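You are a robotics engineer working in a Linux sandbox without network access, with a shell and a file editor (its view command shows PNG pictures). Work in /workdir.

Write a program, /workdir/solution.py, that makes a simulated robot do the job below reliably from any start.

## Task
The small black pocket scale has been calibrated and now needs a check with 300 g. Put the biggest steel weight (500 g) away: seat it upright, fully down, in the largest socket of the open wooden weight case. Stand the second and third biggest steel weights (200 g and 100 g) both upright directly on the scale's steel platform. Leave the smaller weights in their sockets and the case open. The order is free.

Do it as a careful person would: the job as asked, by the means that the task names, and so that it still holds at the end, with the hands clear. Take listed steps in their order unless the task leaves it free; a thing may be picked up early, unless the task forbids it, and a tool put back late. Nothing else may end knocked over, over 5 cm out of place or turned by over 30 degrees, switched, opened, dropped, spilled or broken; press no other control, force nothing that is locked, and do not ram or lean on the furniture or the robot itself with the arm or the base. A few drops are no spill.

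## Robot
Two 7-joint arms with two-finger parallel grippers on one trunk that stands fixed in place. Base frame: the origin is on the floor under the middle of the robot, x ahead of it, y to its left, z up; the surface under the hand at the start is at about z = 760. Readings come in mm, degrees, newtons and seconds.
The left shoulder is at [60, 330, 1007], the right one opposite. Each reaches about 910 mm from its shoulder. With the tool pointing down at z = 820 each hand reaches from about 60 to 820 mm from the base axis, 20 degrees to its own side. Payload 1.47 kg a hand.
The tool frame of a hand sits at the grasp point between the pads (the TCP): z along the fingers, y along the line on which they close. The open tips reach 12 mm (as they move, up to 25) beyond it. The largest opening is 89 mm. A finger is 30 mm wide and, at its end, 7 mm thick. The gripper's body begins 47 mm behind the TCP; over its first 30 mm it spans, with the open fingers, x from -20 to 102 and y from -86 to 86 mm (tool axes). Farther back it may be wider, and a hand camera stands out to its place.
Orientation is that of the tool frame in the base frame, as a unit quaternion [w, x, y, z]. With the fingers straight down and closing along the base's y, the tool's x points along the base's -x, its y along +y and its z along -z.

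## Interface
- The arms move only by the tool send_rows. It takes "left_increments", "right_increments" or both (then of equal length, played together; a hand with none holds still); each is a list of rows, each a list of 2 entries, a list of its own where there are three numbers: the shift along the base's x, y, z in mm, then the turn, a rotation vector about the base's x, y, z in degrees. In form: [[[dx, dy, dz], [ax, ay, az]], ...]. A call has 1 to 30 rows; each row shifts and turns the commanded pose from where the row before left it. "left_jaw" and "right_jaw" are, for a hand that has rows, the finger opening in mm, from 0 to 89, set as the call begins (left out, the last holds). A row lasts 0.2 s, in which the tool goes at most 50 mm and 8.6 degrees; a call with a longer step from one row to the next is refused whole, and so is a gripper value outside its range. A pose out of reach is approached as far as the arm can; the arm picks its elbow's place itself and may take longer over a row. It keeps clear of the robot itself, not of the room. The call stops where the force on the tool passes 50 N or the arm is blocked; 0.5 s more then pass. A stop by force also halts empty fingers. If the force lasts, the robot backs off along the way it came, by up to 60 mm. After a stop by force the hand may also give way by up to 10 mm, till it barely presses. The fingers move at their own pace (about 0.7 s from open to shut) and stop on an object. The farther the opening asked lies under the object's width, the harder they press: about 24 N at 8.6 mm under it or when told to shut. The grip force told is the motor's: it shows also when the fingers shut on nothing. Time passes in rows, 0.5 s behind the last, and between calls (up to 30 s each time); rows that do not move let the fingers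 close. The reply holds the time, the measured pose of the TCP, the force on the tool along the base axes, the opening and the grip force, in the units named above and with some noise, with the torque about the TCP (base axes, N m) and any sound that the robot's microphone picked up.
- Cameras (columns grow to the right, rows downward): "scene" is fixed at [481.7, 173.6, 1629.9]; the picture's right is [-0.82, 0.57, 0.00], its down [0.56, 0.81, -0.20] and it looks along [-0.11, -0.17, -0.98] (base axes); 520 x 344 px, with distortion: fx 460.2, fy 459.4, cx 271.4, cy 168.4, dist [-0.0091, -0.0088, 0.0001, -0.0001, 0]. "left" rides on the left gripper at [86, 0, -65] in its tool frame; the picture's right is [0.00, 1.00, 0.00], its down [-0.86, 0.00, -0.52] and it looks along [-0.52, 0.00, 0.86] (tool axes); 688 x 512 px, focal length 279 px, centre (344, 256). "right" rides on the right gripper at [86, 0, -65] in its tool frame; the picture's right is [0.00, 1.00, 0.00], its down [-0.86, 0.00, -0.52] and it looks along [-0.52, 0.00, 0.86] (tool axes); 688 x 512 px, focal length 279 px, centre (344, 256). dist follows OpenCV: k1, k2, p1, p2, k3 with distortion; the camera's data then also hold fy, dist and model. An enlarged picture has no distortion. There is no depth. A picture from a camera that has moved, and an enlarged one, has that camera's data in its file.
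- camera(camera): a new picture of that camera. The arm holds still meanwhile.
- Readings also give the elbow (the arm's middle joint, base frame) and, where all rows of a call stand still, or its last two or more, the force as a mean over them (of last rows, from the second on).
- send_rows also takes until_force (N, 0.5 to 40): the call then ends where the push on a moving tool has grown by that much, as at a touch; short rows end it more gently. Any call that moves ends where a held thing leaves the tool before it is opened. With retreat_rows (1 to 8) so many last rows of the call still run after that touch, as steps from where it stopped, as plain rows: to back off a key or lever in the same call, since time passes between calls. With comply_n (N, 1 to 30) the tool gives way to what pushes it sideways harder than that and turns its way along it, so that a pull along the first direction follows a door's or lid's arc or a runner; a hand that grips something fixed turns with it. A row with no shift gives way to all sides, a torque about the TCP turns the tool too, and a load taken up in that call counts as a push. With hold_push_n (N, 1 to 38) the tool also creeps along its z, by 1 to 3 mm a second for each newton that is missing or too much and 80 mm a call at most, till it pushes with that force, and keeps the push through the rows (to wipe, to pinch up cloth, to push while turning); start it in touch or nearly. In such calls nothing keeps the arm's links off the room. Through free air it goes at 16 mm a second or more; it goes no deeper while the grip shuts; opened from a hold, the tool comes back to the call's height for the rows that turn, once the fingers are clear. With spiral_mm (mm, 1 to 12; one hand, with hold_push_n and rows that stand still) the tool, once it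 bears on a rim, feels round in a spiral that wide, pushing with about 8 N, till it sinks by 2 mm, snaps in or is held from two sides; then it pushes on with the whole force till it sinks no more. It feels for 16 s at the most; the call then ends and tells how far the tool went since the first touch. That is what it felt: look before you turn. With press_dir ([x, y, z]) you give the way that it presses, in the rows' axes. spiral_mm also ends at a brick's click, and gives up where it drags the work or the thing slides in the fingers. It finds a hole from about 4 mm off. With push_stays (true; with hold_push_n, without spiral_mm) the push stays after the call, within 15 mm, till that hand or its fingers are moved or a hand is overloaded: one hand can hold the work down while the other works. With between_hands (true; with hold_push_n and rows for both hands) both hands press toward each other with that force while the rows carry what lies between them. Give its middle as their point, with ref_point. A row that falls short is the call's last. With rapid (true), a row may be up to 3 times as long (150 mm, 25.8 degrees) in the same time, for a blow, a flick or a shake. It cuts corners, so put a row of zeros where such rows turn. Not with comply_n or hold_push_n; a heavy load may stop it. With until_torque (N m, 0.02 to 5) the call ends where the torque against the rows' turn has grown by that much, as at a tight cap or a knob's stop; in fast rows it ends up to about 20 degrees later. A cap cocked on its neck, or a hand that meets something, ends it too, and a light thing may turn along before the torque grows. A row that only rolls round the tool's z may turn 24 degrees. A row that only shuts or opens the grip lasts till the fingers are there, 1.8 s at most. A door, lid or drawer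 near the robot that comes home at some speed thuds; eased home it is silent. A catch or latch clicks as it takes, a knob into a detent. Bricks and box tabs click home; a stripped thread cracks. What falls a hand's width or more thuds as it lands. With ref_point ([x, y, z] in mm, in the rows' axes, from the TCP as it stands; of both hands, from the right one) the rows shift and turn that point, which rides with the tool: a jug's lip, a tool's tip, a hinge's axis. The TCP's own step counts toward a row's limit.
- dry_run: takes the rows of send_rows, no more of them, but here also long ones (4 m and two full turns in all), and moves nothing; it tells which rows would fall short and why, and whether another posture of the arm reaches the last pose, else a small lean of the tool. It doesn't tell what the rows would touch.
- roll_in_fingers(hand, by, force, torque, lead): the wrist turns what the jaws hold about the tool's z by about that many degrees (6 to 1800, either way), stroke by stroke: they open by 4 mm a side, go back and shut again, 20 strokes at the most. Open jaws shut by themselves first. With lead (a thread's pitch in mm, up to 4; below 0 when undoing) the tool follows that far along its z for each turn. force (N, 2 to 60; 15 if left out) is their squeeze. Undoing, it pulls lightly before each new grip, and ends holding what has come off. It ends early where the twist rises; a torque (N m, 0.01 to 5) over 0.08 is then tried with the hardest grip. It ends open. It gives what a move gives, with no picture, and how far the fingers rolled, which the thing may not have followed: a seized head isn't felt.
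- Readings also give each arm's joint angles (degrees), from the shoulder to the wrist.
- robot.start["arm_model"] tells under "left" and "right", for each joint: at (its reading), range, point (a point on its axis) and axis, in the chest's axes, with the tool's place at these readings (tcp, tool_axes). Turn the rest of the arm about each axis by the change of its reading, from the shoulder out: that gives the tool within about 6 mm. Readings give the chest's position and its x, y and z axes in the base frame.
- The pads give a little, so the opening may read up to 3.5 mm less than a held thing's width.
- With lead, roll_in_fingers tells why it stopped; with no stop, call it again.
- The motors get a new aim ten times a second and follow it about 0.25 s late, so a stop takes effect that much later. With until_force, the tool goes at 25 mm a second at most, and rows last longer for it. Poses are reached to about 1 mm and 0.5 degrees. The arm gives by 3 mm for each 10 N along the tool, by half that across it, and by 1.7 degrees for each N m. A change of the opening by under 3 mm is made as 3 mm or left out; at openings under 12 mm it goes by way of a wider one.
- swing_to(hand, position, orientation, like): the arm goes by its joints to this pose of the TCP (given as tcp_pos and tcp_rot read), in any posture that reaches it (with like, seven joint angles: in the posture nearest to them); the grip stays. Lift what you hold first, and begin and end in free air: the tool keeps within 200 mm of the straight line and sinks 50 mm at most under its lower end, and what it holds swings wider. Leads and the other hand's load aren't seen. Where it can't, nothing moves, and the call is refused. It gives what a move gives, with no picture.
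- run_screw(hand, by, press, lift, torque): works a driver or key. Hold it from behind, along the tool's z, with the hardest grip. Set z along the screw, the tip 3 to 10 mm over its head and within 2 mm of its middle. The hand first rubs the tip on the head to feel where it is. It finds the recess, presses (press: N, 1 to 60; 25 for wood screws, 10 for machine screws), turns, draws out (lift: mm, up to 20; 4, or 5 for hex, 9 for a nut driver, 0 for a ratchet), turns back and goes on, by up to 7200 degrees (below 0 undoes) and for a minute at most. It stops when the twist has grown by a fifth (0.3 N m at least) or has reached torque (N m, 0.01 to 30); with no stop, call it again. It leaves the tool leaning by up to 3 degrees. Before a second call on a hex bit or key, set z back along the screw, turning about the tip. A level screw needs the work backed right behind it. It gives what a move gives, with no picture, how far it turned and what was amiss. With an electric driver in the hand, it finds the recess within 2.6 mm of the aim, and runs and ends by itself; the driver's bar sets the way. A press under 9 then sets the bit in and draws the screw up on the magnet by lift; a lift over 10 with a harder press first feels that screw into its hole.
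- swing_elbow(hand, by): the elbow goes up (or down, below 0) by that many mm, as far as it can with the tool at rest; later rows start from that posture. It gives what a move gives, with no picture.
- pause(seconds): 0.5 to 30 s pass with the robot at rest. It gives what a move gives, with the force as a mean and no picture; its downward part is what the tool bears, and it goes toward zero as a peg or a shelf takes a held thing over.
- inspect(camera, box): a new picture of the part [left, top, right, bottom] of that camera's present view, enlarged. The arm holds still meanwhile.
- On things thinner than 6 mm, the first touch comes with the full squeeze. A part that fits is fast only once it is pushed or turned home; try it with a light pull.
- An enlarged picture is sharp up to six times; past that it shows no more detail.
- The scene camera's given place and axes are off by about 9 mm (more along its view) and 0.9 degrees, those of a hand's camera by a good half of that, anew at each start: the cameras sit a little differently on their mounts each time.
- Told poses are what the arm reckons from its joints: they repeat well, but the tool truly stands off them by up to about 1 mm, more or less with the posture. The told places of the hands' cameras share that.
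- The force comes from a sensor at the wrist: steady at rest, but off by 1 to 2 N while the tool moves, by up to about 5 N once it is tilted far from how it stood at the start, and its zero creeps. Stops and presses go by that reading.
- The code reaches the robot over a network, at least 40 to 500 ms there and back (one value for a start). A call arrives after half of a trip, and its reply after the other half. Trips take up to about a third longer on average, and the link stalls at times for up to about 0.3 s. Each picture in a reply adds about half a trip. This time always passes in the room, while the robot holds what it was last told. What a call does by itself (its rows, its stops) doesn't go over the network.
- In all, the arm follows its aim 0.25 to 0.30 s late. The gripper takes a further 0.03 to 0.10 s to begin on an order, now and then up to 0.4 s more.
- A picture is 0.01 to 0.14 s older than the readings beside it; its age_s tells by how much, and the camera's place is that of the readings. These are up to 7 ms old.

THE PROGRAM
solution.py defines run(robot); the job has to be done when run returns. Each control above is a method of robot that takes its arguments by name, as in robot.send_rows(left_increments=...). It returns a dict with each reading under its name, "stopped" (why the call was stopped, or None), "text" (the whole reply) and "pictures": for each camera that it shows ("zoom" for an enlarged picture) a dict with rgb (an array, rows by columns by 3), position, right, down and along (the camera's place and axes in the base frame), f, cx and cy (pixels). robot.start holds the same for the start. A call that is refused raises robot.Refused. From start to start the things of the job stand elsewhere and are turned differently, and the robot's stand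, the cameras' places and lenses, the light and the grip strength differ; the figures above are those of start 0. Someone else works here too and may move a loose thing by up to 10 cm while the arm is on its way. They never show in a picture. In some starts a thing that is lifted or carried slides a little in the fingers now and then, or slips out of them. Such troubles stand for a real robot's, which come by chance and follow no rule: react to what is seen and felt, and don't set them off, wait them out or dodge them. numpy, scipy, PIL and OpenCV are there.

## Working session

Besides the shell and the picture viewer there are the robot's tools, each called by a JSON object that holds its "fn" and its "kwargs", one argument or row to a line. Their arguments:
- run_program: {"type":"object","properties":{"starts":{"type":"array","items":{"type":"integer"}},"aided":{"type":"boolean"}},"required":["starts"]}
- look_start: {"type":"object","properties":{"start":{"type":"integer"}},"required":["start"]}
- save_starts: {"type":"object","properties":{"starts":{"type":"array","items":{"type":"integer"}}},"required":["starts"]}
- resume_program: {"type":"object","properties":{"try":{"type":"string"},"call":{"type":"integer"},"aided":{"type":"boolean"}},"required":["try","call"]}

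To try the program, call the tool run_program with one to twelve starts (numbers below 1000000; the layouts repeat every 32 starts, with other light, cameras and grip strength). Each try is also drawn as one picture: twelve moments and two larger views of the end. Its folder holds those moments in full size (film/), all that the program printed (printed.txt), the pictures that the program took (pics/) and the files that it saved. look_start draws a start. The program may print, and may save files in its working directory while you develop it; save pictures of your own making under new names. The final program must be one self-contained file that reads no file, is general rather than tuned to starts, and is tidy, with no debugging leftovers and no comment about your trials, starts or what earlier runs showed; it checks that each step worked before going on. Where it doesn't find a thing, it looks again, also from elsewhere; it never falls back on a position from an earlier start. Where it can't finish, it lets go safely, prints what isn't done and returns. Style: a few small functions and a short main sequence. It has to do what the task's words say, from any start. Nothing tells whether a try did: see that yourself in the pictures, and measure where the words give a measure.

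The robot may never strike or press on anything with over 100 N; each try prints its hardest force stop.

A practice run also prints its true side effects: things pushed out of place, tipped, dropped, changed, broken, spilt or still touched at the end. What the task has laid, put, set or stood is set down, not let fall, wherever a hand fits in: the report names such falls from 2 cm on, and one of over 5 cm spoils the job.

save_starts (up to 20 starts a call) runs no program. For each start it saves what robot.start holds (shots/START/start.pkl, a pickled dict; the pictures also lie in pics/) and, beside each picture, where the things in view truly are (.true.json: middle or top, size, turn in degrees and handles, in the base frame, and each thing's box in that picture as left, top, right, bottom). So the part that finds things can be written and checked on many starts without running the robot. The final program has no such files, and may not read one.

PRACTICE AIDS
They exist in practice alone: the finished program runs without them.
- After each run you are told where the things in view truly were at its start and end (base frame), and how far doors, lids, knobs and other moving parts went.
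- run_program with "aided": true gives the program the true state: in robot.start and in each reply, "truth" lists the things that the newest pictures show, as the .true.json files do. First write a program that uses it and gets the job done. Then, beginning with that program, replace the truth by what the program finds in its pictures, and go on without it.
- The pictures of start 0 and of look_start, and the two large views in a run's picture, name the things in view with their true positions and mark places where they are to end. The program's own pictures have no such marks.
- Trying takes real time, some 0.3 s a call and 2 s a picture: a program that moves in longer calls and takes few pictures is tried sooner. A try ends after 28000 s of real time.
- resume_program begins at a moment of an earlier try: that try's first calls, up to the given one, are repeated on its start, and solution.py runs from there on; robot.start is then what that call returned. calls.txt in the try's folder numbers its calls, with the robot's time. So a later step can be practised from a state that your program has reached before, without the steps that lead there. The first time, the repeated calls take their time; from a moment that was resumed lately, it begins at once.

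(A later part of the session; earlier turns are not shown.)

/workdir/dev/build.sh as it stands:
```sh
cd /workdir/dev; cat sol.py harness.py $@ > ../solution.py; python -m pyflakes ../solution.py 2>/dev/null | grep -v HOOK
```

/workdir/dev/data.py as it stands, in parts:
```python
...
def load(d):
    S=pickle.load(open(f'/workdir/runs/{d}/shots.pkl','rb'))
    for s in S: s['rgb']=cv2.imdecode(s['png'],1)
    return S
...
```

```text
truly, at the end (base frame, mm): calibration weight middle [538.0, -21.0, 799.0], turned -85.0 degrees; five hundred gram socket top [539.0, -21.0, 766.0], turned -90.0 degrees; two hundred gram weight middle [570.0, 150.0, 806.0], turned -110.0 degrees; pocket scale platform top [550.0, 150.0, 781.0], turned -90.0 degrees; hundred gram weight middle [532.0, 150.0, 801.0], turned -98.0 degrees; power key middle [500.0, 130.0, 779.0], slid to -0.0 (shut 0.0, open 1.0); mode key middle [494.0, 130.0, 779.0], slid to -0.0 (shut 0.0, open 1.0); tare key middle [487.0, 130.0, 779.0], slid to -0.0 (shut 0.0, open 1.0); pocket scale middle [536.0, 150.0, 771.0], turned -90.0 degrees; case hook middle [497.0, -103.0, 775.0], turned to 70.0 degrees (shut 0.0, open 70.0); weight case lid middle [607.0, -120.0, 820.0], turned to 92.0 degrees (shut 0.0, open 92.0); weight case middle [536.0, -120.0, 773.0], turned -90.0 degrees; fifty gram weight middle [539.0, -141.0, 787.0], turned -87.0 degrees; weighing dish middle [705.0, 375.0, 771.0], turned -90.0 degrees; twenty gram weight middle [539.0, -171.0, 787.0], turned -76.0 degrees; twenty gram weight middle [539.0, -198.0, 787.0], turned -65.0 degrees
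truly, parts that move: case hook turns from 0 (shut) to 70 (open) degrees: 70 at the start, 70 to 70 on the way, 70 at the end; tare key slides from 0 (shut) to 1 (open) mm: -0 at the start, -0 to -0 on the way, -0 at the end; mode key slides from 0 (shut) to 1 (open) mm: -0 at the start, -0 to -0 on the way, -0 at the end; weight case lid turns from 0 (shut) to 92 (open) degrees: 92 at the start, 92 to 92 on the way, 92 at the end; power key slides from 0 (shut) to 1 (open) mm: -0 at the start, -0 to -0 on the way, -0 at the end; tester slider slides from 0 (shut) to 20 (open) mm: 0 at the start, 0 to 0 on the way, 0 at the end
The 500 g weight: it did not go all the way down.
The 500 g weight: it did not go all the way down.
Done.

start 1134: the program ran to its end; ended at 172 s after 100 calls; force stops 0; side effects: none; picture: runs/027_start1134/film.png
truly, at the start (base frame, mm): calibration weight middle [584.0, 90.0, 814.0], turned -90.0 degrees; five hundred gram socket top [573.0, -81.0, 766.0], turned -90.0 degrees; two hundred gram weight middle [573.0, -128.0, 790.0], turned -109.0 degrees; pocket scale platform top [584.0, 90.0, 781.0], turned -90.0 degrees; hundred gram weight middle [573.0, -167.0, 788.0], turned -98.0 degrees; pocket scale middle [570.0, 90.0, 771.0], turned -90.0 degrees; case hook middle [531.0, -163.0, 775.0], turned to 70.0 degrees (shut 0.0, open 70.0); fifty gram weight middle [573.0, -201.0, 787.0], turned -87.0 degrees; twenty gram weight middle [573.0, -231.0, 787.0], turned -76.0 degrees; weight case middle [570.0, -180.0, 773.0], turned -90.0 degrees; twenty gram weight middle [573.0, -258.0, 787.0], turned -65.0 degrees; weight case lid middle [641.0, -180.0, 820.0], turned to 92.0 degrees (shut 0.0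, open 92.0); ten gram weight middle [573.0, -284.0, 787.0], turned -54.0 degrees
truly, at the end (base frame, mm): calibration weight middle [573.0, -81.0, 799.0], turned -90.0 degrees; five hundred gram socket top [573.0, -81.0, 766.0], turned -90.0 degrees; two hundred gram weight middle [603.0, 90.0, 806.0], turned -109.0 degrees; pocket scale platform top [584.0, 90.0, 781.0], turned -90.0 degrees; hundred gram weight middle [564.0, 90.0, 801.0], turned -98.0 degrees; power key middle [534.0, 70.0, 779.0], slid to -0.0 (shut 0.0, open 1.0); mode key middle [528.0, 70.0, 779.0], slid to -0.0 (shut 0.0, open 1.0); tare key middle [521.0, 70.0, 779.0], slid to -0.0 (shut 0.0, open 1.0); pocket scale middle [570.0, 90.0, 771.0], turned -90.0 degrees; case hook middle [531.0, -163.0, 775.0], turned to 70.0 degrees (shut 0.0, open 70.0); weight case lid middle [641.0, -180.0, 820.0], turned to 92.0 degrees (shut 0.0, open 92.0); weight case middle [570.0, -180.0, 773.0], turned -90.0 degrees; fifty gram weight middle [573.0, -202.0, 787.0], turned -87.0 degrees; woven mat middle [830.0, 80.0, 761.0], its own corners [[665.0, 310.0, 761.0], [665.0, -150.0, 761.0], [995.0, -150.0, 761.0], [995.0, 310.0, 761.0]], 100% lying open; twenty gram weight middle [573.0, -231.0, 787.0], turned -76.0 degrees; weighing dish middle [705.0, 375.0, 771.0], turned -90.0 degrees
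truly, parts that move: case hook turns from 0 (shut) to 70 (open) degrees: 70 at the start, 70 to 70 on the way, 70 at the end; weight case lid turns from 0 (shut) to 92 (open) degrees: 92 at the start, 92 to 92 on the way, 92 at the end; tare key slides from 0 (shut) to 1 (open) mm: -0 at the start, -0 to -0 on the way, -0 at the end; power key slides from 0 (shut) to 1 (open) mm: -0 at the start, -0 to -0 on the way, -0 at the end; tester slider slides from 0 (shut) to 20 (open) mm: 0 at the start, 0 to 0 on the way, 0 at the end; mode key slides from 0 (shut) to 1 (open) mm: -0 at the start, -0 to -0 on the way, -0 at the end; right work table drawer slides from 0 (shut) to 661 (open) mm: 0 at the start, 0 to 0 on the way, 0 at the end
Done.

start 1167: the program ran to its end; ended at 260 s after 142 calls; force stops 0; side effects: none; picture: runs/027_start1167/film.png
truly, at the start (base frame, mm): calibration weight middle [417.0, 150.0, 814.0], turned -90.0 degrees; five hundred gram socket top [406.0, -21.0, 766.0], turned -90.0 degrees; two hundred gram weight middle [406.0, -68.0, 790.0], turned -109.0 degrees; pocket scale platform top [417.0, 150.0, 781.0], turned -90.0 degrees; hundred gram weight middle [406.0, -107.0, 788.0], turned -98.0 degrees; weight case lid middle [474.0, -120.0, 820.0], turned to 92.0 degrees (shut 0.0, open 92.0); fifty gram weight middle [406.0, -142.0, 787.0], turned -87.0 degrees; twenty gram weight middle [406.0, -171.0, 787.0], turned -76.0 degrees; twenty gram weight middle [406.0, -198.0, 787.0], turned -65.0 degrees; weight case middle [403.0, -120.0, 773.0], turned -90.0 degrees; ten gram weight middle [406.0, -224.0, 787.0], turned -54.0 degrees; case hook middle [364.0, -103.0, 775.0], turned to 70.0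 degrees (shut 0.0, open 70.0); power key middle [367.0, 130.0, 779.0], slid to -0.0 (shut 0.0, open 1.0); mode key middle [361.0, 130.0, 779.0], slid to -0.0 (shut 0.0, open 1.0); pocket scale middle [403.0, 150.0, 771.0], turned -90.0 degrees; tare key middle [354.0, 130.0, 779.0], slid to -0.0 (shut 0.0, open 1.0)
truly, at the end (base frame, mm): calibration weight middle [406.0, -22.0, 799.0], turned -90.0 degrees; five hundred gram socket top [406.0, -21.0, 766.0], turned -90.0 degrees; two hundred gram weight middle [435.0, 150.0, 806.0], turned -112.0 degrees; pocket scale platform top [417.0, 150.0, 781.0], turned -90.0 degrees; hundred gram weight middle [399.0, 150.0, 801.0], turned -156.0 degrees; power key middle [367.0, 130.0, 779.0], slid to -0.0 (shut 0.0, open 1.0); mode key middle [361.0, 130.0, 779.0], slid to -0.0 (shut 0.0, open 1.0); tare key middle [354.0, 130.0, 779.0], slid to -0.0 (shut 0.0, open 1.0); pocket scale middle [403.0, 150.0, 771.0], turned -90.0 degrees; case hook middle [364.0, -103.0, 775.0], turned to 70.0 degrees (shut 0.0, open 70.0); weight case lid middle [474.0, -120.0, 820.0], turned to 92.0 degrees (shut 0.0, open 92.0); weight case middle [403.0, -120.0, 773.0], turned -90.0 degrees; fifty gram weight middle [406.0, -142.0, 787.0], turned -87.0 degrees; twenty gram weight middle [406.0, -171.0, 787.0], turned -76.0 degrees; twenty gram weight middle [406.0, -198.0, 787.0], turned -65.0 degrees; wash bowl middle [500.0, -555.0, 788.0], turned -90.0 degrees
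truly, parts that move: weight case lid turns from 0 (shut) to 92 (open) degrees: 92 at the start, 92 to 92 on the way, 92 at the end; case hook turns from 0 (shut) to 70 (open) degrees: 70 at the start, 70 to 70 on the way, 70 at the end; power key slides from 0 (shut) to 1 (open) mm: -0 at the start, -0 to -0 on the way, -0 at the end; mode key slides from 0 (shut) to 1 (open) mm: -0 at the start, -0 to -0 on the way, -0 at the end; tare key slides from 0 (shut) to 1 (open) mm: -0 at the start, -0 to -0 on the way, -0 at the end; tester slider slides from 0 (shut) to 20 (open) mm: 0 at the start, 0 to 0 on the way, 0 at the end; right work table drawer slides from 0 (shut) to 661 (open) mm: 0 at the start, 0 to 0 on the way, 0 at the end
The 200 g weight: it was not upright over its place.
The 100 g weight: it slipped in the fingers.
Done.

start 1200: the program ran to its end; ended at 239 s after 118 calls; force stops 0; side effects: none; picture: runs/027_start1200/film.png
truly, at the start (base frame, mm): calibration weight middle [684.0, 80.0, 814.0], turned -90.0 degrees; five hundred gram socket top [673.0, -91.0, 766.0], turned -90.0 degrees; two hundred gram weight middle [673.0, -138.0, 790.0], turned -109.0 degrees; pocket scale platform top [684.0, 80.0, 781.0], turned -90.0 degrees; hundred gram weight middle [673.0, -178.0, 788.0], turned -98.0 degrees; pocket scale middle [670.0, 80.0, 771.0], turned -90.0 degrees
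truly, at the end (base frame, mm): calibration weight middle [673.0, -91.0, 799.0], turned -90.0 degrees; five hundred gram socket top [673.0, -91.0, 766.0], turned -90.0 degrees; two hundred gram weight middle [703.0, 80.0, 806.0], turned -110.0 degrees; pocket scale platform top [684.0, 80.0, 781.0], turned -90.0 degrees; hundred gram weight middle [666.0, 81.0, 801.0], turned -98.0 degrees; power key middle [634.0, 60.0, 779.0], slid to -0.0 (shut 0.0, open 1.0); mode key middle [628.0, 60.0, 779.0], slid to -0.0 (shut 0.0, open 1.0); tare key middle [621.0, 60.0, 779.0], slid to -0.0 (shut 0.0, open 1.0); pocket scale middle [670.0, 80.0, 771.0], turned -90.0 degrees; case hook middle [631.0, -173.0, 775.0], turned to 70.0 degrees (shut 0.0, open 70.0); weighing dish middle [805.0, 275.0, 771.0], turned -90.0 degrees; weight case lid middle [740.0, -190.0, 820.0], turned to 92.0 degrees (shut 0.0, open 92.0); weight case middle [670.0, -190.0, 773.0], turned -90.0 degrees; fifty gram weight middle [673.0, -212.0, 787.0], turned -87.0 degrees; twenty gram weight middle [673.0, -241.0, 787.0], turned -76.0 degrees; woven mat middle [930.0, -20.0, 761.0], its own corners [[765.0, 210.0, 761.0], [765.0, -250.0, 761.0], [1095.0, -250.0, 761.0], [1095.0, 210.0, 761.0]], 100% lying open
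truly, parts that move: case hook turns from 0 (shut) to 70 (open) degrees: 70 at the start, 70 to 70 on the way, 70 at the end; weight case lid turns from 0 (shut) to 92 (open) degrees: 92 at the start, 92 to 92 on the way, 92 at the end; tare key slides from 0 (shut) to 1 (open) mm: -0 at the start, -0 to -0 on the way, -0 at the end; mode key slides from 0 (shut) to 1 (open) mm: -0 at the start, -0 to -0 on the way, -0 at the end; power key slides from 0 (shut) to 1 (open) mm: -0 at the start, -0 to -0 on the way, -0 at the end; tester slider slides from 0 (shut) to 20 (open) mm: 0 at the start, 0 to 0 on the way, 0 at the end; left work table drawer slides from 0 (shut) to 661 (open) mm: 0 at the start, 0 to 0 on the way, 0 at the end; right work table drawer slides from 0 (shut) to 661 (open) mm: 0 at the start, 0 to 0 on the way, 0 at the end
The 100 g weight: it slipped in the fingers.
Done.

start 1235: the program ran to its end; ended at 196 s after 100 calls; force stops 0; side effects: none; picture: runs/027_start1235/film.png
truly, at the start (base frame, mm): calibration weight middle [602.0, 200.0, 814.0], turned -90.0 degrees; five hundred gram socket top [591.0, 29.0, 766.0], turned -90.0 degrees; two hundred gram weight middle [591.0, -18.0, 790.0], turned -109.0 degrees; pocket scale platform top [602.0, 200.0, 781.0], turned -90.0 degrees; hundred gram weight middle [591.0, -58.0, 788.0], turned -98.0 degrees; case hook middle [549.0, -53.0, 775.0], turned to 70.0 degrees (shut 0.0, open 70.0); twenty gram weight middle [591.0, -121.0, 787.0], turned -76.0 degrees; twenty gram weight middle [591.0, -148.0, 787.0], turned -65.0 degrees; fifty gram weight middle [591.0, -92.0, 787.0], turned -87.0 degrees; tare key middle [539.0, 180.0, 779.0], slid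 to -0.0 (shut 0.0, open 1.0); ten gram weight middle [591.0, -174.0, 787.0], turned -54.0 degrees; weight case middle [588.0, -70.0, 773.0], turned -90.0 degrees; weight case lid middle [659.0, -70.0, 820.0], turned to 92.0 degrees (shut 0.0, open 92.0); pocket scale middle [588.0, 200.0, 771.0], turned -90.0 degrees
truly, at the end (base frame, mm): calibration weight middle [592.0, 29.0, 799.0], turned -90.0 degrees; five hundred gram socket top [591.0, 29.0, 766.0], turned -90.0 degrees; two hundred gram weight middle [620.0, 200.0, 806.0], turned -109.0 degrees; pocket scale platform top [602.0, 200.0, 781.0], turned -90.0 degrees; hundred gram weight middle [580.0, 200.0, 801.0], turned -97.0 degrees; power key middle [552.0, 180.0, 779.0], slid to -0.0 (shut 0.0, open 1.0); mode key middle [546.0, 180.0, 779.0], slid to -0.0 (shut 0.0, open 1.0); tare key middle [539.0, 180.0, 779.0], slid to -0.0 (shut 0.0, open 1.0); pocket scale middle [588.0, 200.0, 771.0], turned -90.0 degrees; case hook middle [549.0, -53.0, 775.0], turned to 70.0 degrees (shut 0.0, open 70.0); weight case lid middle [659.0, -70.0, 820.0], turned to 92.0 degrees (shut 0.0, open 92.0); weight case middle [588.0, -70.0, 773.0], turned -90.0 degrees; fifty gram weight middle [591.0, -92.0, 787.0], turned -87.0 degrees; twenty gram weight middle [591.0, -121.0, 787.0], turned -76.0 degrees; weighing dish middle [805.0, 425.0, 771.0], turned -90.0 degrees; twenty gram weight middle [591.0, -148.0, 787.0], turned -65.0 degrees
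truly, parts that move: case hook turns from 0 (shut) to 70 (open) degrees: 70 at the start, 70 to 70 on the way, 70 at the end; tare key slides from 0 (shut) to 1 (open) mm: -0 at the start, -0 to -0 on the way, -0 at the end; weight case lid turns from 0 (shut) to 92 (open) degrees: 92 at the start, 92 to 92 on the way, 92 at the end; mode key slides from 0 (shut) to 1 (open) mm: -0 at the start, -0 to -0 on the way, -0 at the end; power key slides from 0 (shut) to 1 (open) mm: -0 at the start, -0 to -0 on the way, -0 at the end; tester slider slides from 0 (shut) to 20 (open) mm: 0 at the start, 0 to 0 on the way, 0 at the end
Done.

start 1268: the program ran to its end; ended at 1640 s after 1407 calls; force stops 0; side effects: none; picture: runs/027_start1268/film.png
truly, at the start (base frame, mm): calibration weight middle [584.0, 258.0, 814.0], turned -90.0 degrees; five hundred gram socket top [573.0, 87.0, 766.0], turned -90.0 degrees; two hundred gram weight middle [573.0, 40.0, 790.0], turned -109.0 degrees; pocket scale platform top [584.0, 258.0, 781.0], turned -90.0 degrees; hundred gram weight middle [573.0, 1.0, 788.0], turned -98.0 degrees; fifty gram weight middle [573.0, -33.0, 787.0], turned -87.0 degrees; twenty gram weight middle [573.0, -63.0, 787.0], turned -76.0 degrees; weight case lid middle [641.0, -12.0, 820.0], turned to 92.0 degrees (shut 0.0, open 92.0); twenty gram weight middle [573.0, -90.0, 787.0], turned -65.0 degrees; case hook middle [531.0, 5.0, 775.0], turned to 70.0 degrees (shut 0.0, open 70.0); ten gram weight middle [573.0, -116.0, 787.0], turned -54.0 degrees; weight case middle [570.0, -12.0, 773.0], turned -90.0 degrees; tare key middle [521.0, 238.0, 780.0], slid to -0.0 (shut 0.0, open 1.0); mode key middle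 [528.0, 238.0, 779.0], slid to -0.0 (shut 0.0, open 1.0); power key middle [534.0, 238.0, 779.0], slid to -0.0 (shut 0.0, open 1.0); pocket scale middle [570.0, 258.0, 771.0], turned -90.0 degrees
truly, at the end (base frame, mm): calibration weight middle [593.0, 189.0, 779.0], turned 0.0 degrees; five hundred gram socket top [573.0, 87.0, 766.0], turned -90.0 degrees; two hundred gram weight middle [573.0, 40.0, 790.0], turned -109.0 degrees; pocket scale platform top [584.0, 261.0, 781.0], turned -89.0 degrees; hundred gram weight middle [573.0, 0.0, 788.0], turned -98.0 degrees; power key middle [535.0, 241.0, 780.0], slid to -0.0 (shut 0.0, open 1.0); mode key middle [528.0, 240.0, 780.0], slid to -0.0 (shut 0.0, open 1.0); tare key middle [522.0, 240.0, 780.0], slid to -0.0 (shut 0.0, open 1.0); pocket scale middle [570.0, 261.0, 771.0], turned -89.0 degrees; weighing dish middle [705.0, 425.0, 771.0], turned -90.0 degrees; case hook middle [532.0, 5.0, 775.0], turned to 70.0 degrees (shut 0.0, open 70.0); weight case lid middle [641.0, -12.0, 820.0], turned to 92.0 degrees (shut 0.0, open 92.0); weight case middle [570.0, -12.0, 773.0], turned -90.0 degrees; fifty gram weight middle [573.0, -34.0, 787.0], turned -87.0 degrees; woven mat middle [830.0, 130.0, 761.0], its own corners [[665.0, 360.0, 761.0], [665.0, -100.0, 761.0], [995.0, -100.0, 761.0], [995.0, 360.0, 761.0]], 100% lying open; twenty gram weight middle [573.0, -63.0, 787.0], turned -76.0 degrees
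truly, parts that move: weight case lid turns from 0 (shut) to 92 (open) degrees: 92 at the start, 92 to 92 on the way, 92 at the end; case hook turns from 0 (shut) to 70 (open) degrees: 70 at the start, 70 to 70 on the way, 70 at the end; tare key slides from 0 (shut) to 1 (open) mm: -0 at the start, -0 to -0 on the way, -0 at the end; mode key slides from 0 (shut) to 1 (open) mm: -0 at the start, -0 to -0 on the way, -0 at the end; power key slides from 0 (shut) to 1 (open) mm: -0 at the start, -0 to -0 on the way, -0 at the end; tester slider slides from 0 (shut) to 20 (open) mm: 0 at the start, 0 to 0 on the way, 0 at the end; left work table drawer slides from 0 (shut) to 661 (open) mm: 0 at the start, 0 to 0 on the way, 0 at the end
The 500 g weight: something was in the way.
The 500 g weight: it slipped in the fingers.
The 500 g weight: it slipped in the fingers.
The 500 g weight: something was in the way.
The 500 g weight: it slipped in the fingers.
The 500 g weight: the fingers find no room around it.
The 500 g weight: the fingers find no room around it.
The 500 g weight: the fingers find no room around it.
The 500 g weight: it is not to be seen.
The 500 g weight: it is not to be seen.
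The 500 g weight: it is not to be seen.
The 500 g weight: it was not there at the last look.
The 500 g weight: it is not to be seen.
The 500 g weight: it is not to be seen.
The 500 g weight: the fingers find no room around it.
The 500 g weight: it is not to be seen.
The 500 g weight: the fingers find no room around it.
The 500 g weight: it is not to be seen.
The 500 g weight: it is not to be seen.
The 500 g weight: it is not to be seen.
The 500 g weight: it is not to be seen.
The 500 g weight: it is not to be seen.
The 500 g weight: it is not to be seen.
The 500 g weight: it is not to be seen.
The 500 g weight: it is not to be seen.
The 500 g weight: it is not to be seen.
The 500 g weight: it is not to be seen.
The 500 g weight: it is not to be seen.
The 500 g weight: it was not there at the last look.
Stopped: the 500 g weight could not be brought to its place.
Not in place: the 500 g weight, the 200 g weight, the 100 g weight.

start 1301: the program ran to its end; ended at 226 s after 127 calls; force stops 0; side effects: none; picture: runs/027_start1301/film.png
truly, at the start (base frame, mm): calibration weight middle [539.0, 200.0, 814.0], turned -90.0 degrees; five hundred gram socket top [528.0, 29.0, 766.0], turned -90.0 degrees; two hundred gram weight middle [528.0, -18.0, 790.0], turned -109.0 degrees; pocket scale platform top [539.0, 200.0, 781.0], turned -90.0 degrees; hundred gram weight middle [528.0, -57.0, 788.0], turned -98.0 degrees; case hook middle [486.0, -53.0, 775.0], turned to 70.0 degrees (shut 0.0, open 70.0); fifty gram weight middle [528.0, -91.0, 787.0], turned -87.0 degrees; twenty gram weight middle [528.0, -121.0, 787.0], turned -76.0 degrees; weight case lid middle [596.0, -70.0, 820.0], turned to 92.0 degrees (shut 0.0, open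 92.0); twenty gram weight middle [528.0, -148.0, 787.0], turned -65.0 degrees; tare key middle [476.0, 180.0, 779.0], slid to -0.0 (shut 0.0, open 1.0); ten gram weight middle [528.0, -174.0, 787.0], turned -54.0 degrees; mode key middle [483.0, 180.0, 779.0], slid to -0.0 (shut 0.0, open 1.0); weight case middle [525.0, -70.0, 773.0], turned -90.0 degrees; pocket scale middle [525.0, 200.0, 771.0], turned -90.0 degrees
truly, at the end (base frame, mm): calibration weight middle [528.0, 28.0, 799.0], turned -90.0 degrees; five hundred gram socket top [528.0, 29.0, 766.0], turned -90.0 degrees; two hundred gram weight middle [556.0, 200.0, 806.0], turned -110.0 degrees; pocket scale platform top [539.0, 200.0, 781.0], turned -90.0 degrees; hundred gram weight middle [521.0, 200.0, 801.0], turned -95.0 degrees; mode key middle [483.0, 180.0, 779.0], slid to -0.0 (shut 0.0, open 1.0); power key middle [489.0, 180.0, 779.0], slid to -0.0 (shut 0.0, open 1.0); tare key middle [476.0, 180.0, 779.0], slid to -0.0 (shut 0.0, open 1.0); pocket scale middle [525.0, 200.0, 771.0], turned -90.0 degrees; case hook middle [486.0, -53.0, 775.0], turned to 70.0 degrees (shut 0.0, open 70.0); weight case lid middle [596.0, -70.0, 820.0], turned to 92.0 degrees (shut 0.0, open 92.0); weight case middle [525.0, -70.0, 773.0], turned -90.0 degrees; fifty gram weight middle [528.0, -92.0, 787.0], turned -87.0 degrees; twenty gram weight middle [528.0, -121.0, 787.0], turned -76.0 degrees; twenty gram weight middle [528.0, -148.0, 787.0], turned -65.0 degrees; weighing dish middle [755.0, 425.0, 771.0], turned -90.0 degrees
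truly, parts that move: case hook turns from 0 (shut) to 70 (open) degrees: 70 at the start, 70 to 70 on the way, 70 at the end; weight case lid turns from 0 (shut) to 92 (open) degrees: 92 at the start, 92 to 92 on the way, 92 at the end; tare key slides from 0 (shut) to 1 (open) mm: -0 at the start, -0 to -0 on the way, -0 at the end; mode key slides from 0 (shut) to 1 (open) mm: -0 at the start, -0 to -0 on the way, -0 at the end; power key slides from 0 (shut) to 1 (open) mm: -0 at the start, -0 to -0 on the way, -0 at the end; tester slider slides from 0 (shut) to 20 (open) mm: 0 at the start, 0 to 0 on the way, 0 at the end; left work table drawer slides from 0 (shut) to 661 (open) mm: 0 at the start, 0 to 0 on the way, 0 at the end
The 100 g weight: it slipped in the fingers.
Done.

start 1334: the program ran to its end; ended at 184 s after 111 calls; force stops 1, the hardest at 50 N; side effects: none; picture: runs/027_start1334/film.png
truly, at the start (base frame, mm): calibration weight middle [534.0, 55.0, 814.0], turned -90.0 degrees; five hundred gram socket top [523.0, -116.0, 766.0], turned -90.0 degrees; two hundred gram weight middle [523.0, -163.0, 790.0], turned -109.0 degrees; pocket scale platform top [534.0, 55.0, 781.0], turned -90.0 degrees; hundred gram weight middle [523.0, -202.0, 788.0], turned -98.0 degrees; tare key middle [471.0, 35.0, 779.0], slid to -0.0 (shut 0.0, open 1.0); mode key middle [478.0, 35.0, 779.0], slid to -0.0 (shut 0.0, open 1.0); power key middle [484.0, 35.0, 780.0], slid to -0.0 (shut 0.0, open 1.0); pocket scale middle [520.0, 55.0, 771.0], turned -90.0 degrees; case hook middle [481.0, -198.0, 775.0], turned to 70.0 degrees (shut 0.0, open 70.0); fifty gram weight middle [523.0, -236.0, 787.0], turned -87.0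 degrees; weight case lid middle [591.0, -215.0, 820.0], turned to 92.0 degrees (shut 0.0, open 92.0); twenty gram weight middle [523.0, -266.0, 787.0], turned -76.0 degrees; weight case middle [520.0, -215.0, 773.0], turned -90.0 degrees; twenty gram weight middle [523.0, -293.0, 787.0], turned -65.0 degrees; weighing dish middle [655.0, 325.0, 771.0], turned -90.0 degrees
truly, at the end (base frame, mm): calibration weight middle [523.0, -116.0, 799.0], turned -90.0 degrees; five hundred gram socket top [523.0, -116.0, 766.0], turned -90.0 degrees; two hundred gram weight middle [554.0, 55.0, 806.0], turned -109.0 degrees; pocket scale platform top [534.0, 55.0, 781.0], turned -90.0 degrees; hundred gram weight middle [517.0, 55.0, 801.0], turned -101.0 degrees; mode key middle [478.0, 35.0, 779.0], slid to -0.0 (shut 0.0, open 1.0); power key middle [484.0, 35.0, 779.0], slid to -0.0 (shut 0.0, open 1.0); tare key middle [471.0, 35.0, 779.0], slid to -0.0 (shut 0.0, open 1.0); pocket scale middle [520.0, 55.0, 771.0], turned -90.0 degrees; case hook middle [482.0, -198.0, 775.0], turned to 70.0 degrees (shut 0.0, open 70.0); weight case lid middle [591.0, -215.0, 820.0], turned to 92.0 degrees (shut 0.0, open 92.0); weight case middle [520.0, -215.0, 773.0], turned -90.0 degrees; fifty gram weight middle [523.0, -237.0, 787.0], turned -87.0 degrees; woven mat middle [780.0, 30.0, 761.0], its own corners [[615.0, 260.0, 761.0], [615.0, -200.0, 761.0], [945.0, -200.0, 761.0], [945.0, 260.0, 761.0]], 100% lying open; twenty gram weight middle [523.0, -266.0, 787.0], turned -76.0 degrees; weighing dish middle [655.0, 325.0, 771.0], turned -90.0 degrees
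truly, parts that move: tare key slides from 0 (shut) to 1 (open) mm: -0 at the start, -0 to -0 on the way, -0 at the end; mode key slides from 0 (shut) to 1 (open) mm: -0 at the start, -0 to -0 on the way, -0 at the end; power key slides from 0 (shut) to 1 (open) mm: -0 at the start, -0 to -0 on the way, -0 at the end; case hook turns from 0 (shut) to 70 (open) degrees: 70 at the start, 70 to 70 on the way, 70 at the end; weight case lid turns from 0 (shut) to 92 (open) degrees: 92 at the start, 92 to 92 on the way, 92 at the end; tester slider slides from 0 (shut) to 20 (open) mm: 0 at the start, 0 to 0 on the way, 0 at the end
The 100 g weight: stopped in row 1 (right hand): the force on the tool passed its limit at 50 N (the readings are from after the stop); the commanded pose is now the measured one.
Done.

start 1370: the program ran to its end; ended at 296 s after 154 calls; force stops 0; side effects: none; picture: runs/027_start1370/film.png
truly, at the start (base frame, mm): calibration weight middle [534.0, 289.0, 814.0], turned -90.0 degrees; five hundred gram socket top [523.0, 118.0, 766.0], turned -90.0 degrees; two hundred gram weight middle [523.0, 71.0, 790.0], turned -109.0 degrees; pocket scale platform top [534.0, 289.0, 781.0], turned -90.0 degrees; hundred gram weight middle [523.0, 32.0, 788.0], turned -98.0 degrees; tare key middle [471.0, 269.0, 779.0], slid to -0.0 (shut 0.0, open 1.0); mode key middle [478.0, 269.0, 779.0], slid to -0.0 (shut 0.0, open 1.0); power key middle [484.0, 269.0, 780.0], slid to -0.0 (shut 0.0, open 1.0); pocket scale middle [520.0, 289.0, 771.0], turned -90.0 degrees; weight case lid middle [591.0, 19.0, 820.0], turned to 92.0 degrees (shut 0.0, open 92.0); twenty gram weight middle [523.0, -32.0, 787.0], turned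 -76.0 degrees; fifty gram weight middle [523.0, -2.0, 787.0], turned -87.0 degrees; twenty gram weight middle [523.0, -59.0, 787.0], turned -65.0 degrees; ten gram weight middle [523.0, -85.0, 787.0], turned -54.0 degrees; case hook middle [481.0, 36.0, 775.0], turned to 70.0 degrees (shut 0.0, open 70.0); weight case middle [520.0, 19.0, 773.0], turned -90.0 degrees
truly, at the end (base frame, mm): calibration weight middle [523.0, 117.0, 799.0], turned -90.0 degrees; five hundred gram socket top [523.0, 118.0, 766.0], turned -90.0 degrees; two hundred gram weight middle [553.0, 289.0, 806.0], turned -109.0 degrees; pocket scale platform top [534.0, 289.0, 781.0], turned -90.0 degrees; hundred gram weight middle [516.0, 289.0, 801.0], turned -89.0 degrees; mode key middle [478.0, 269.0, 779.0], slid to -0.0 (shut 0.0, open 1.0); power key middle [484.0, 269.0, 779.0], slid to -0.0 (shut 0.0, open 1.0); tare key middle [471.0, 269.0, 779.0], slid to -0.0 (shut 0.0, open 1.0); pocket scale middle [520.0, 289.0, 771.0], turned -90.0 degrees; case hook middle [482.0, 36.0, 775.0], turned to 70.0 degrees (shut 0.0, open 70.0); weighing dish middle [655.0, 475.0, 771.0], turned -90.0 degrees; weight case lid middle [591.0, 19.0, 820.0], turned to 92.0 degrees (shut 0.0, open 92.0); weight case middle [520.0, 19.0, 773.0], turned -90.0 degrees; fifty gram weight middle [523.0, -3.0, 787.0], turned -87.0 degrees; twenty gram weight middle [523.0, -32.0, 787.0], turned -76.0 degrees; woven mat middle [780.0, 180.0, 761.0], its own corners [[615.0, 410.0, 761.0], [615.0, -50.0, 761.0], [945.0, -50.0, 761.0], [945.0, 410.0, 761.0]], 100% lying open
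truly, parts that move: tare key slides from 0 (shut) to 1 (open) mm: -0 at the start, -0 to -0 on the way, -0 at the end; mode key slides from 0 (shut) to 1 (open) mm: -0 at the start, -0 to -0 on the way, -0 at the end; power key slides from 0 (shut) to 1 (open) mm: -0 at the start, -0 to -0 on the way, -0 at the end; weight case lid turns from 0 (shut) to 92 (open) degrees: 92 at the start, 92 to 92 on the way, 92 at the end; case hook turns from 0 (shut) to 70 (open) degrees: 70 at the start, 70 to 70 on the way, 70 at the end; tester slider slides from 0 (shut) to 20 (open) mm: 0 at the start, 0 to 0 on the way, 0 at the end
The 100 g weight: it slipped in the fingers.
The 100 g weight: it was not there at the last look.
Done.
```

```bash
cd /workdir/runs/027_start1268; ls; ls pics | wc -l; ls pics | head -5; ls film; head -c 1500 calls.txt; echo; cd ../027_start1334; grep -n -i "limit" calls.txt | cut -c1-300
```

```text
calls.txt
film
film.png
pics
printed.txt
solution.py
862
000_left.json
000_left.png
000_right.json
000_right.png
000_scene.json
00_0s.png
01_48s.png
02_107s.png
03_186s.png
04_267s.png
05_388s.png
06_544s.png
07_765s.png
08_999s.png
09_1233s.png
10_1458s.png
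11_1640s.png
1 1.2 s send_rows
2 3.2 s send_rows
3 4.0 s send_rows
4 4.9 s send_rows
5 5.0 s camera
6 5.2 s camera
7 20.8 s send_rows
8 21.8 s send_rows
9 21.9 s camera
10 23.6 s send_rows
11 23.7 s camera
12 25.3 s send_rows
13 25.4 s camera
14 29.5 s send_rows
15 29.6 s camera
16 32.9 s send_rows
17 33.0 s camera
18 35.7 s send_rows
19 35.8 s camera
20 36.5 s dry_run
21 38.1 s send_rows
22 39.4 s send_rows
23 42.0 s send_rows
24 42.1 s camera
25 43.1 s send_rows
26 46.7 s send_rows
27 48.1 s send_rows
28 49.2 s send_rows
29 49.3 s camera
30 52.2 s send_rows
31 53.1 s send_rows
32 53.2 s camera
33 55.2 s send_rows
34 57.1 s send_rows
35 58.0 s send_rows
36 60.0 s send_rows
37 60.1 s camera
38 63.9 s send_rows
39 64.0 s camera
40 66.5 s send_rows
41 66.6 s camera
42 69.1 s send_rows
43 69.2 s camera
44 78.7 s send_rows
45 78.8 s camera
46 81.3 s send_rows
47 81.4 s camera
48 83.2 s send_rows
49 83.3 s camera
50 93.2 s send_rows
51 93.3 s camera
52 95.8 s send_rows
53 95.9 s camera
54 97.8 s send_rows
55 97.9 s camera
56 106.5 s send_rows
57 106.7 s camera
58 108.4 s send_rows
59 108.5 s camera
60 110.3 s send_rows
61 110.5 s camera
62 116.4 s dry_run
63 123.0 s send_rows
64 126.0 s send_rows
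65 127.3 s send_rows
66 131.9 s send_rows
67 132.0 s camera
68 132.9 s send_rows
69 136.6 s send_rows
70 137.8 s send_rows
71 138.9 s send_rows
72 139.0 s camera
73 143.4 s send_rows
74 143.6 s camera
75 145.3 s send_rows
76 146.2 s send_rows
77 147.8 s send_rows
78 148.8 s send_rows
79 150.7 s send_r
```

View /workdir/runs/027_start1268/film.png

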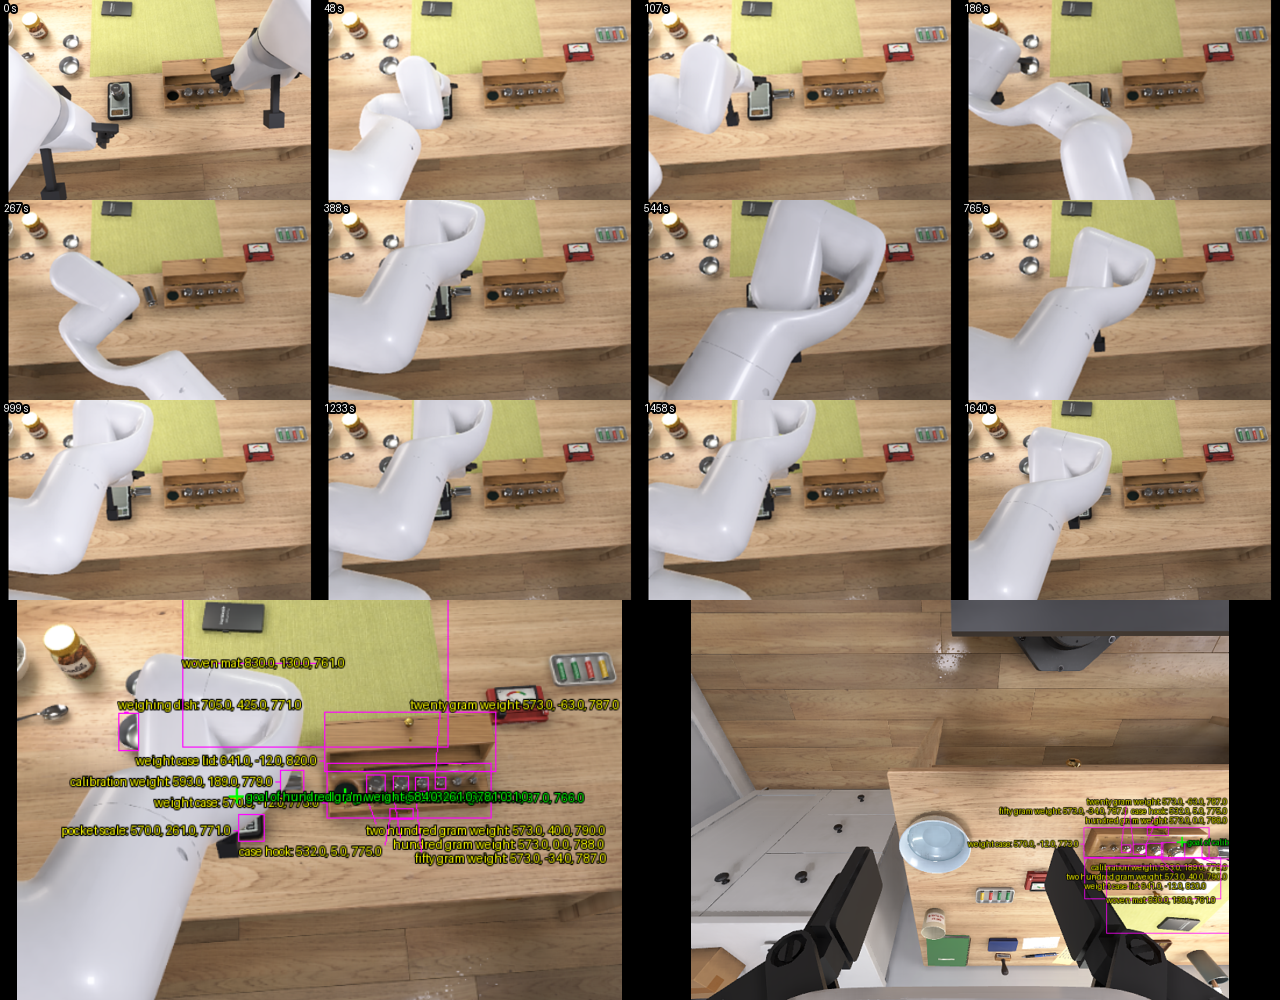

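```bash
cd /workdir/dev; cp ../solution.py final_v1.py; cat > cap.py <<'EOF'

def HOOK(s, name, kw):
    if s.last["clock"] > 520: raise RuntimeError("cap")
EOF
sh build.sh cap.py; tail -3 ../solution.py
```

```text
def HOOK(s, name, kw):
    if s.last["clock"] > 520: raise RuntimeError("cap")
```

{"fn": "run_program", "kwargs": {
  "starts": [1268,1334],
  "aided": true
}}

```text
start 1268: the program ran to its end; ended at 193 s after 118 calls; force stops 0; side effects: none; picture: runs/028_start1268/film.png
truly, at the start (base frame, mm): calibration weight middle [584.0, 258.0, 814.0], turned -90.0 degrees; five hundred gram socket top [573.0, 87.0, 766.0], turned -90.0 degrees; two hundred gram weight middle [573.0, 40.0, 790.0], turned -109.0 degrees; pocket scale platform top [584.0, 258.0, 781.0], turned -90.0 degrees; hundred gram weight middle [573.0, 1.0, 788.0], turned -98.0 degrees; fifty gram weight middle [573.0, -33.0, 787.0], turned -87.0 degrees; twenty gram weight middle [573.0, -63.0, 787.0], turned -76.0 degrees; weight case lid middle [641.0, -12.0, 820.0], turned to 92.0 degrees (shut 0.0, open 92.0); twenty gram weight middle [573.0, -90.0, 787.0], turned -65.0 degrees; case hook middle [531.0, 5.0, 775.0], turned to 70.0 degrees (shut 0.0, open 70.0); ten gram weight middle [573.0, -116.0, 787.0], turned -54.0 degrees; weight case middle [570.0, -12.0, 773.0], turned -90.0 degrees; tare key middle [521.0, 238.0, 780.0], slid to -0.0 (shut 0.0, open 1.0); mode key middle [528.0, 238.0, 779.0], slid to -0.0 (shut 0.0, open 1.0); power key middle [534.0, 238.0, 779.0], slid to -0.0 (shut 0.0, open 1.0); pocket scale middle [570.0, 258.0, 771.0], turned -90.0 degrees
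truly, at the end (base frame, mm): calibration weight middle [574.0, 87.0, 799.0], turned -94.0 degrees; five hundred gram socket top [573.0, 87.0, 766.0], turned -90.0 degrees; two hundred gram weight middle [604.0, 258.0, 806.0], turned -112.0 degrees; pocket scale platform top [584.0, 258.0, 781.0], turned -90.0 degrees; hundred gram weight middle [566.0, 258.0, 801.0], turned -98.0 degrees; power key middle [534.0, 238.0, 779.0], slid to -0.0 (shut 0.0, open 1.0); mode key middle [528.0, 238.0, 779.0], slid to -0.0 (shut 0.0, open 1.0); tare key middle [521.0, 238.0, 779.0], slid to -0.0 (shut 0.0, open 1.0); pocket scale middle [570.0, 258.0, 771.0], turned -90.0 degrees; weighing dish middle [705.0, 425.0, 771.0], turned -90.0 degrees; case hook middle [531.0, 5.0, 775.0], turned to 70.0 degrees (shut 0.0, open 70.0); weight case lid middle [641.0, -12.0, 820.0], turned to 92.0 degrees (shut 0.0, open 92.0); weight case middle [570.0, -12.0, 773.0], turned -90.0 degrees; fifty gram weight middle [573.0, -33.0, 787.0], turned -87.0 degrees; twenty gram weight middle [573.0, -63.0, 787.0], turned -76.0 degrees; small weighing dish middle [800.0, 425.0, 768.0], turned -90.0 degrees
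truly, parts that move: weight case lid turns from 0 (shut) to 92 (open) degrees: 92 at the start, 92 to 92 on the way, 92 at the end; case hook turns from 0 (shut) to 70 (open) degrees: 70 at the start, 70 to 70 on the way, 70 at the end; tare key slides from 0 (shut) to 1 (open) mm: -0 at the start, -0 to -0 on the way, -0 at the end; mode key slides from 0 (shut) to 1 (open) mm: -0 at the start, -0 to -0 on the way, -0 at the end; power key slides from 0 (shut) to 1 (open) mm: -0 at the start, -0 to -0 on the way, -0 at the end; tester slider slides from 0 (shut) to 20 (open) mm: 0 at the start, 0 to 0 on the way, 0 at the end; right work table drawer slides from 0 (shut) to 661 (open) mm: 0 at the start, 0 to 0 on the way, 0 at the end
The 200 g weight: it slipped in the fingers.
Done.

start 1334: the program ran to its end; ended at 157 s after 101 calls; force stops 0; side effects: none; picture: runs/028_start1334/film.png
truly, at the start (base frame, mm): calibration weight middle [534.0, 55.0, 814.0], turned -90.0 degrees; five hundred gram socket top [523.0, -116.0, 766.0], turned -90.0 degrees; two hundred gram weight middle [523.0, -163.0, 790.0], turned -109.0 degrees; pocket scale platform top [534.0, 55.0, 781.0], turned -90.0 degrees; hundred gram weight middle [523.0, -202.0, 788.0], turned -98.0 degrees; tare key middle [471.0, 35.0, 779.0], slid to -0.0 (shut 0.0, open 1.0); mode key middle [478.0, 35.0, 779.0], slid to -0.0 (shut 0.0, open 1.0); power key middle [484.0, 35.0, 780.0], slid to -0.0 (shut 0.0, open 1.0); pocket scale middle [520.0, 55.0, 771.0], turned -90.0 degrees; case hook middle [481.0, -198.0, 775.0], turned to 70.0 degrees (shut 0.0, open 70.0); fifty gram weight middle [523.0, -236.0, 787.0], turned -87.0 degrees; weight case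 lid middle [591.0, -215.0, 820.0], turned to 92.0 degrees (shut 0.0, open 92.0); twenty gram weight middle [523.0, -266.0, 787.0], turned -76.0 degrees; weight case middle [520.0, -215.0, 773.0], turned -90.0 degrees; twenty gram weight middle [523.0, -293.0, 787.0], turned -65.0 degrees; weighing dish middle [655.0, 325.0, 771.0], turned -90.0 degrees
truly, at the end (base frame, mm): calibration weight middle [522.0, -116.0, 799.0], turned -90.0 degrees; five hundred gram socket top [523.0, -116.0, 766.0], turned -90.0 degrees; two hundred gram weight middle [552.0, 56.0, 806.0], turned -110.0 degrees; pocket scale platform top [534.0, 55.0, 781.0], turned -90.0 degrees; hundred gram weight middle [518.0, 56.0, 801.0], turned -98.0 degrees; mode key middle [478.0, 35.0, 779.0], slid to -0.0 (shut 0.0, open 1.0); power key middle [484.0, 35.0, 779.0], slid to -0.0 (shut 0.0, open 1.0); tare key middle [471.0, 35.0, 779.0], slid to -0.0 (shut 0.0, open 1.0); pocket scale middle [520.0, 55.0, 771.0], turned -90.0 degrees; case hook middle [481.0, -198.0, 775.0], turned to 70.0 degrees (shut 0.0, open 70.0); weight case lid middle [591.0, -215.0, 820.0], turned to 92.0 degrees (shut 0.0, open 92.0); weight case middle [520.0, -215.0, 773.0], turned -90.0 degrees; fifty gram weight middle [523.0, -237.0, 787.0], turned -87.0 degrees; woven mat middle [780.0, 30.0, 761.0], its own corners [[615.0, 260.0, 761.0], [615.0, -200.0, 761.0], [945.0, -200.0, 761.0], [945.0, 260.0, 761.0]], 100% lying open; twenty gram weight middle [523.0, -266.0, 787.0], turned -76.0 degrees; weighing dish middle [655.0, 325.0, 771.0], turned -90.0 degrees
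truly, parts that move: tare key slides from 0 (shut) to 1 (open) mm: -0 at the start, -0 to -0 on the way, -0 at the end; mode key slides from 0 (shut) to 1 (open) mm: -0 at the start, -0 to -0 on the way, -0 at the end; power key slides from 0 (shut) to 1 (open) mm: -0 at the start, -0 to -0 on the way, -0 at the end; case hook turns from 0 (shut) to 70 (open) degrees: 70 at the start, 70 to 70 on the way, 70 at the end; weight case lid turns from 0 (shut) to 92 (open) degrees: 92 at the start, 92 to 92 on the way, 92 at the end; tester slider slides from 0 (shut) to 20 (open) mm: 0 at the start, 0 to 0 on the way, 0 at the end
The 200 g weight: it slipped in the fingers.
Done.
```

```bash
cd /workdir/runs/027_start1334; sed -n '66,111p' calls.txt | tr '\n' ';' | sed 's/send_rows/S/g; s/camera/C/g; s/ s / /g'; echo; ls pics | grep png | tr '\n' ' '; python - <<'EOF'
import json,glob
for f in sorted(glob.glob('pics/*.json'))[3:]:
    d=json.load(open(f)); print(f[5:-5], [round(x) for x in d['position']], end='; ')
print(d.keys())
EOF
cd ../027_start1268; sed -n '28,260p' calls.txt | tr '\n' ';' | sed 's/send_rows/S/g; s/camera/C/g; s/ s / /g; s/\.[0-9]//g'
```

```text
66 114.0 S;67 115.3 S;68 115.5 C;69 118.0 S;70 118.1 C;71 120.3 S;72 120.4 C;73 121.8 S;74 123.2 S;75 127.2 S;76 127.2 C;77 128.1 S;78 130.7 S;79 132.0 S;80 133.8 S;81 134.9 S;82 136.3 S;83 136.3 C;84 137.7 S;85 139.1 S;86 143.1 S;87 143.1 C;88 144.0 S;89 146.7 S;90 147.9 S;91 149.6 S;92 149.6 C;93 156.9 S;94 164.4 S;95 167.9 S;96 168.0 C;97 169.2 S;98 170.0 S;99 171.0 S;100 172.7 S;101 174.0 S;102 175.8 S;103 177.0 S;104 178.3 S;105 178.3 C;106 180.3 S;107 180.4 C;108 182.5 S;109 182.5 C;110 183.9 S;111 184.0 C;
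000_left.png 000_right.png 000_scene.png 005_left.png 006_right.png 010_right.png 012_right.png 014_right.png 017_right.png 019_right.png 021_right.png 027_right.png 034_right.png 038_right.png 051_right.png 053_right.png 055_right.png 060_right.png 067_right.png 073_right.png 084_right.png 086_right.png 089_right.png 094_right.png 102_right.png 107_right.png 112_right.png 118_right.png 128_right.png 130_right.png 132_right.png 134_right.png 005_left [280, 229, 1140]; 006_right [281, -230, 1140]; 010_right [278, -155, 1114]; 012_right [327, -16, 1063]; 014_right [348, -96, 994]; 017_right [400, 56, 974]; 019_right [298, -55, 1113]; 021_right [401, 54, 974]; 027_right [430, 53, 923]; 034_right [429, 54, 890]; 038_right [419, -118, 894]; 051_right [389, -117, 974]; 053_right [297, -55, 1113]; 055_right [389, -164, 974]; 060_right [419, -164, 901]; 067_right [418, -163, 897]; 073_right [447, 55, 893]; 084_right [418, 54, 974]; 086_right [297, -57, 1113]; 089_right [389, -205, 974]; 094_right [420, -204, 888]; 102_right [389, -203, 973]; 107_right [418, -202, 888]; 112_right [419, -202, 888]; 118_right [414, 54, 886]; 128_right [381, 55, 974]; 130_right [389, -117, 974]; 132_right [419, 56, 974]; 134_right [381, 55, 973]; dict_keys(['position', 'right', 'down', 'along', 'f', 'cx', 'cy', 'age_s'])
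28 49 S;29 49 C;30 52 S;31 53 S;32 53 C;33 55 S;34 57 S;35 58 S;36 60 S;37 60 C;38 63 S;39 64 C;40 66 S;41 66 C;42 69 S;43 69 C;44 78 S;45 78 C;46 81 S;47 81 C;48 83 S;49 83 C;50 93 S;51 93 C;52 95 S;53 95 C;54 97 S;55 97 C;56 106 S;57 106 C;58 108 S;59 108 C;60 110 S;61 110 C;62 116 dry_run;63 123 S;64 126 S;65 127 S;66 131 S;67 132 C;68 132 S;69 136 S;70 137 S;71 138 S;72 139 C;73 143 S;74 143 C;75 145 S;76 146 S;77 147 S;78 148 S;79 150 S;80 152 S;81 158 S;82 159 C;83 162 S;84 162 C;85 165 S;86 165 C;87 167 S;88 167 C;89 174 S;90 174 C;91 176 S;92 176 C;93 178 S;94 178 C;95 186 S;96 186 C;97 187 S;98 187 C;99 189 S;100 189 C;101 196 S;102 196 C;103 198 S;104 198 C;105 200 S;106 200 C;107 205 dry_run;108 205 dry_run;109 205 dry_run;110 212 S;111 213 S;112 214 S;113 219 S;114 219 C;115 220 S;116 224 S;117 225 S;118 226 S;119 226 C;120 228 S;121 229 S;122 231 S;123 232 S;124 239 S;125 239 C;126 242 S;127 242 C;128 244 S;129 244 C;130 246 S;131 246 C;132 252 S;133 253 C;134 254 S;135 254 C;136 256 S;137 256 C;138 265 S;139 265 C;140 267 S;141 267 C;142 269 S;143 269 C;144 275 S;145 275 C;146 277 S;147 277 C;148 280 S;149 280 C;150 284 dry_run;151 291 S;152 292 S;153 294 S;154 299 S;155 299 C;156 300 S;157 304 S;158 305 S;159 306 S;160 307 C;161 312 S;162 314 S;163 315 S;164 319 S;165 319 C;166 321 S;167 321 C;168 323 S;169 323 C;170 324 S;171 324 C;172 331 S;173 331 C;174 332 S;175 332 C;176 335 S;177 335 C;178 342 S;179 342 C;180 344 S;181 344 C;182 346 S;183 346 C;184 352 S;185 352 C;186 355 S;187 355 C;188 357 S;189 357 C;190 362 dry_run;191 362 dry_run;192 362 dry_run;193 362 dry_run;194 363 dry_run;195 363 dry_run;196 363 dry_run;197 363 dry_run;198 363 dry_run;199 363 dry_run;200 363 dry_run;201 363 dry_run;202 363 dry_run;203 363 dry_run;204 364 dry_run;205 364 dry_run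;206 364 dry_run;207 364 dry_run;208 364 dry_run;209 364 dry_run;210 364 dry_run;211 364 dry_run;212 364 dry_run;213 364 dry_run;214 365 dry_run;215 365 dry_run;216 365 dry_run;217 365 dry_run;218 365 dry_run;219 365 dry_run;220 365 dry_run;221 365 dry_run;222 365 dry_run;223 365 dry_run;224 366 dry_run;225 366 dry_run;226 366 dry_run;227 366 dry_run;228 366 dry_run;229 366 dry_run;230 366 dry_run;231 366 dry_run;232 366 dry_run;233 366 dry_run;234 367 dry_run;235 367 dry_run;236 367 dry_run;237 367 dry_run;238 367 dry_run;239 367 dry_run;240 367 dry_run;241 367 dry_run;242 367 dry_run;243 368 dry_run;244 368 dry_run;245 368 dry_run;246 368 dry_run;247 368 dry_run;248 368 dry_run;249 368 dry_run;250 368 dry_run;251 368 dry_run;252 368 dry_run;253 369 dry_run;254 369 dry_run;255 369 dry_run;256 369 dry_run;257 369 dry_run;258 369 dry_run;259 369 dry_run;260 369 dry_run;
```

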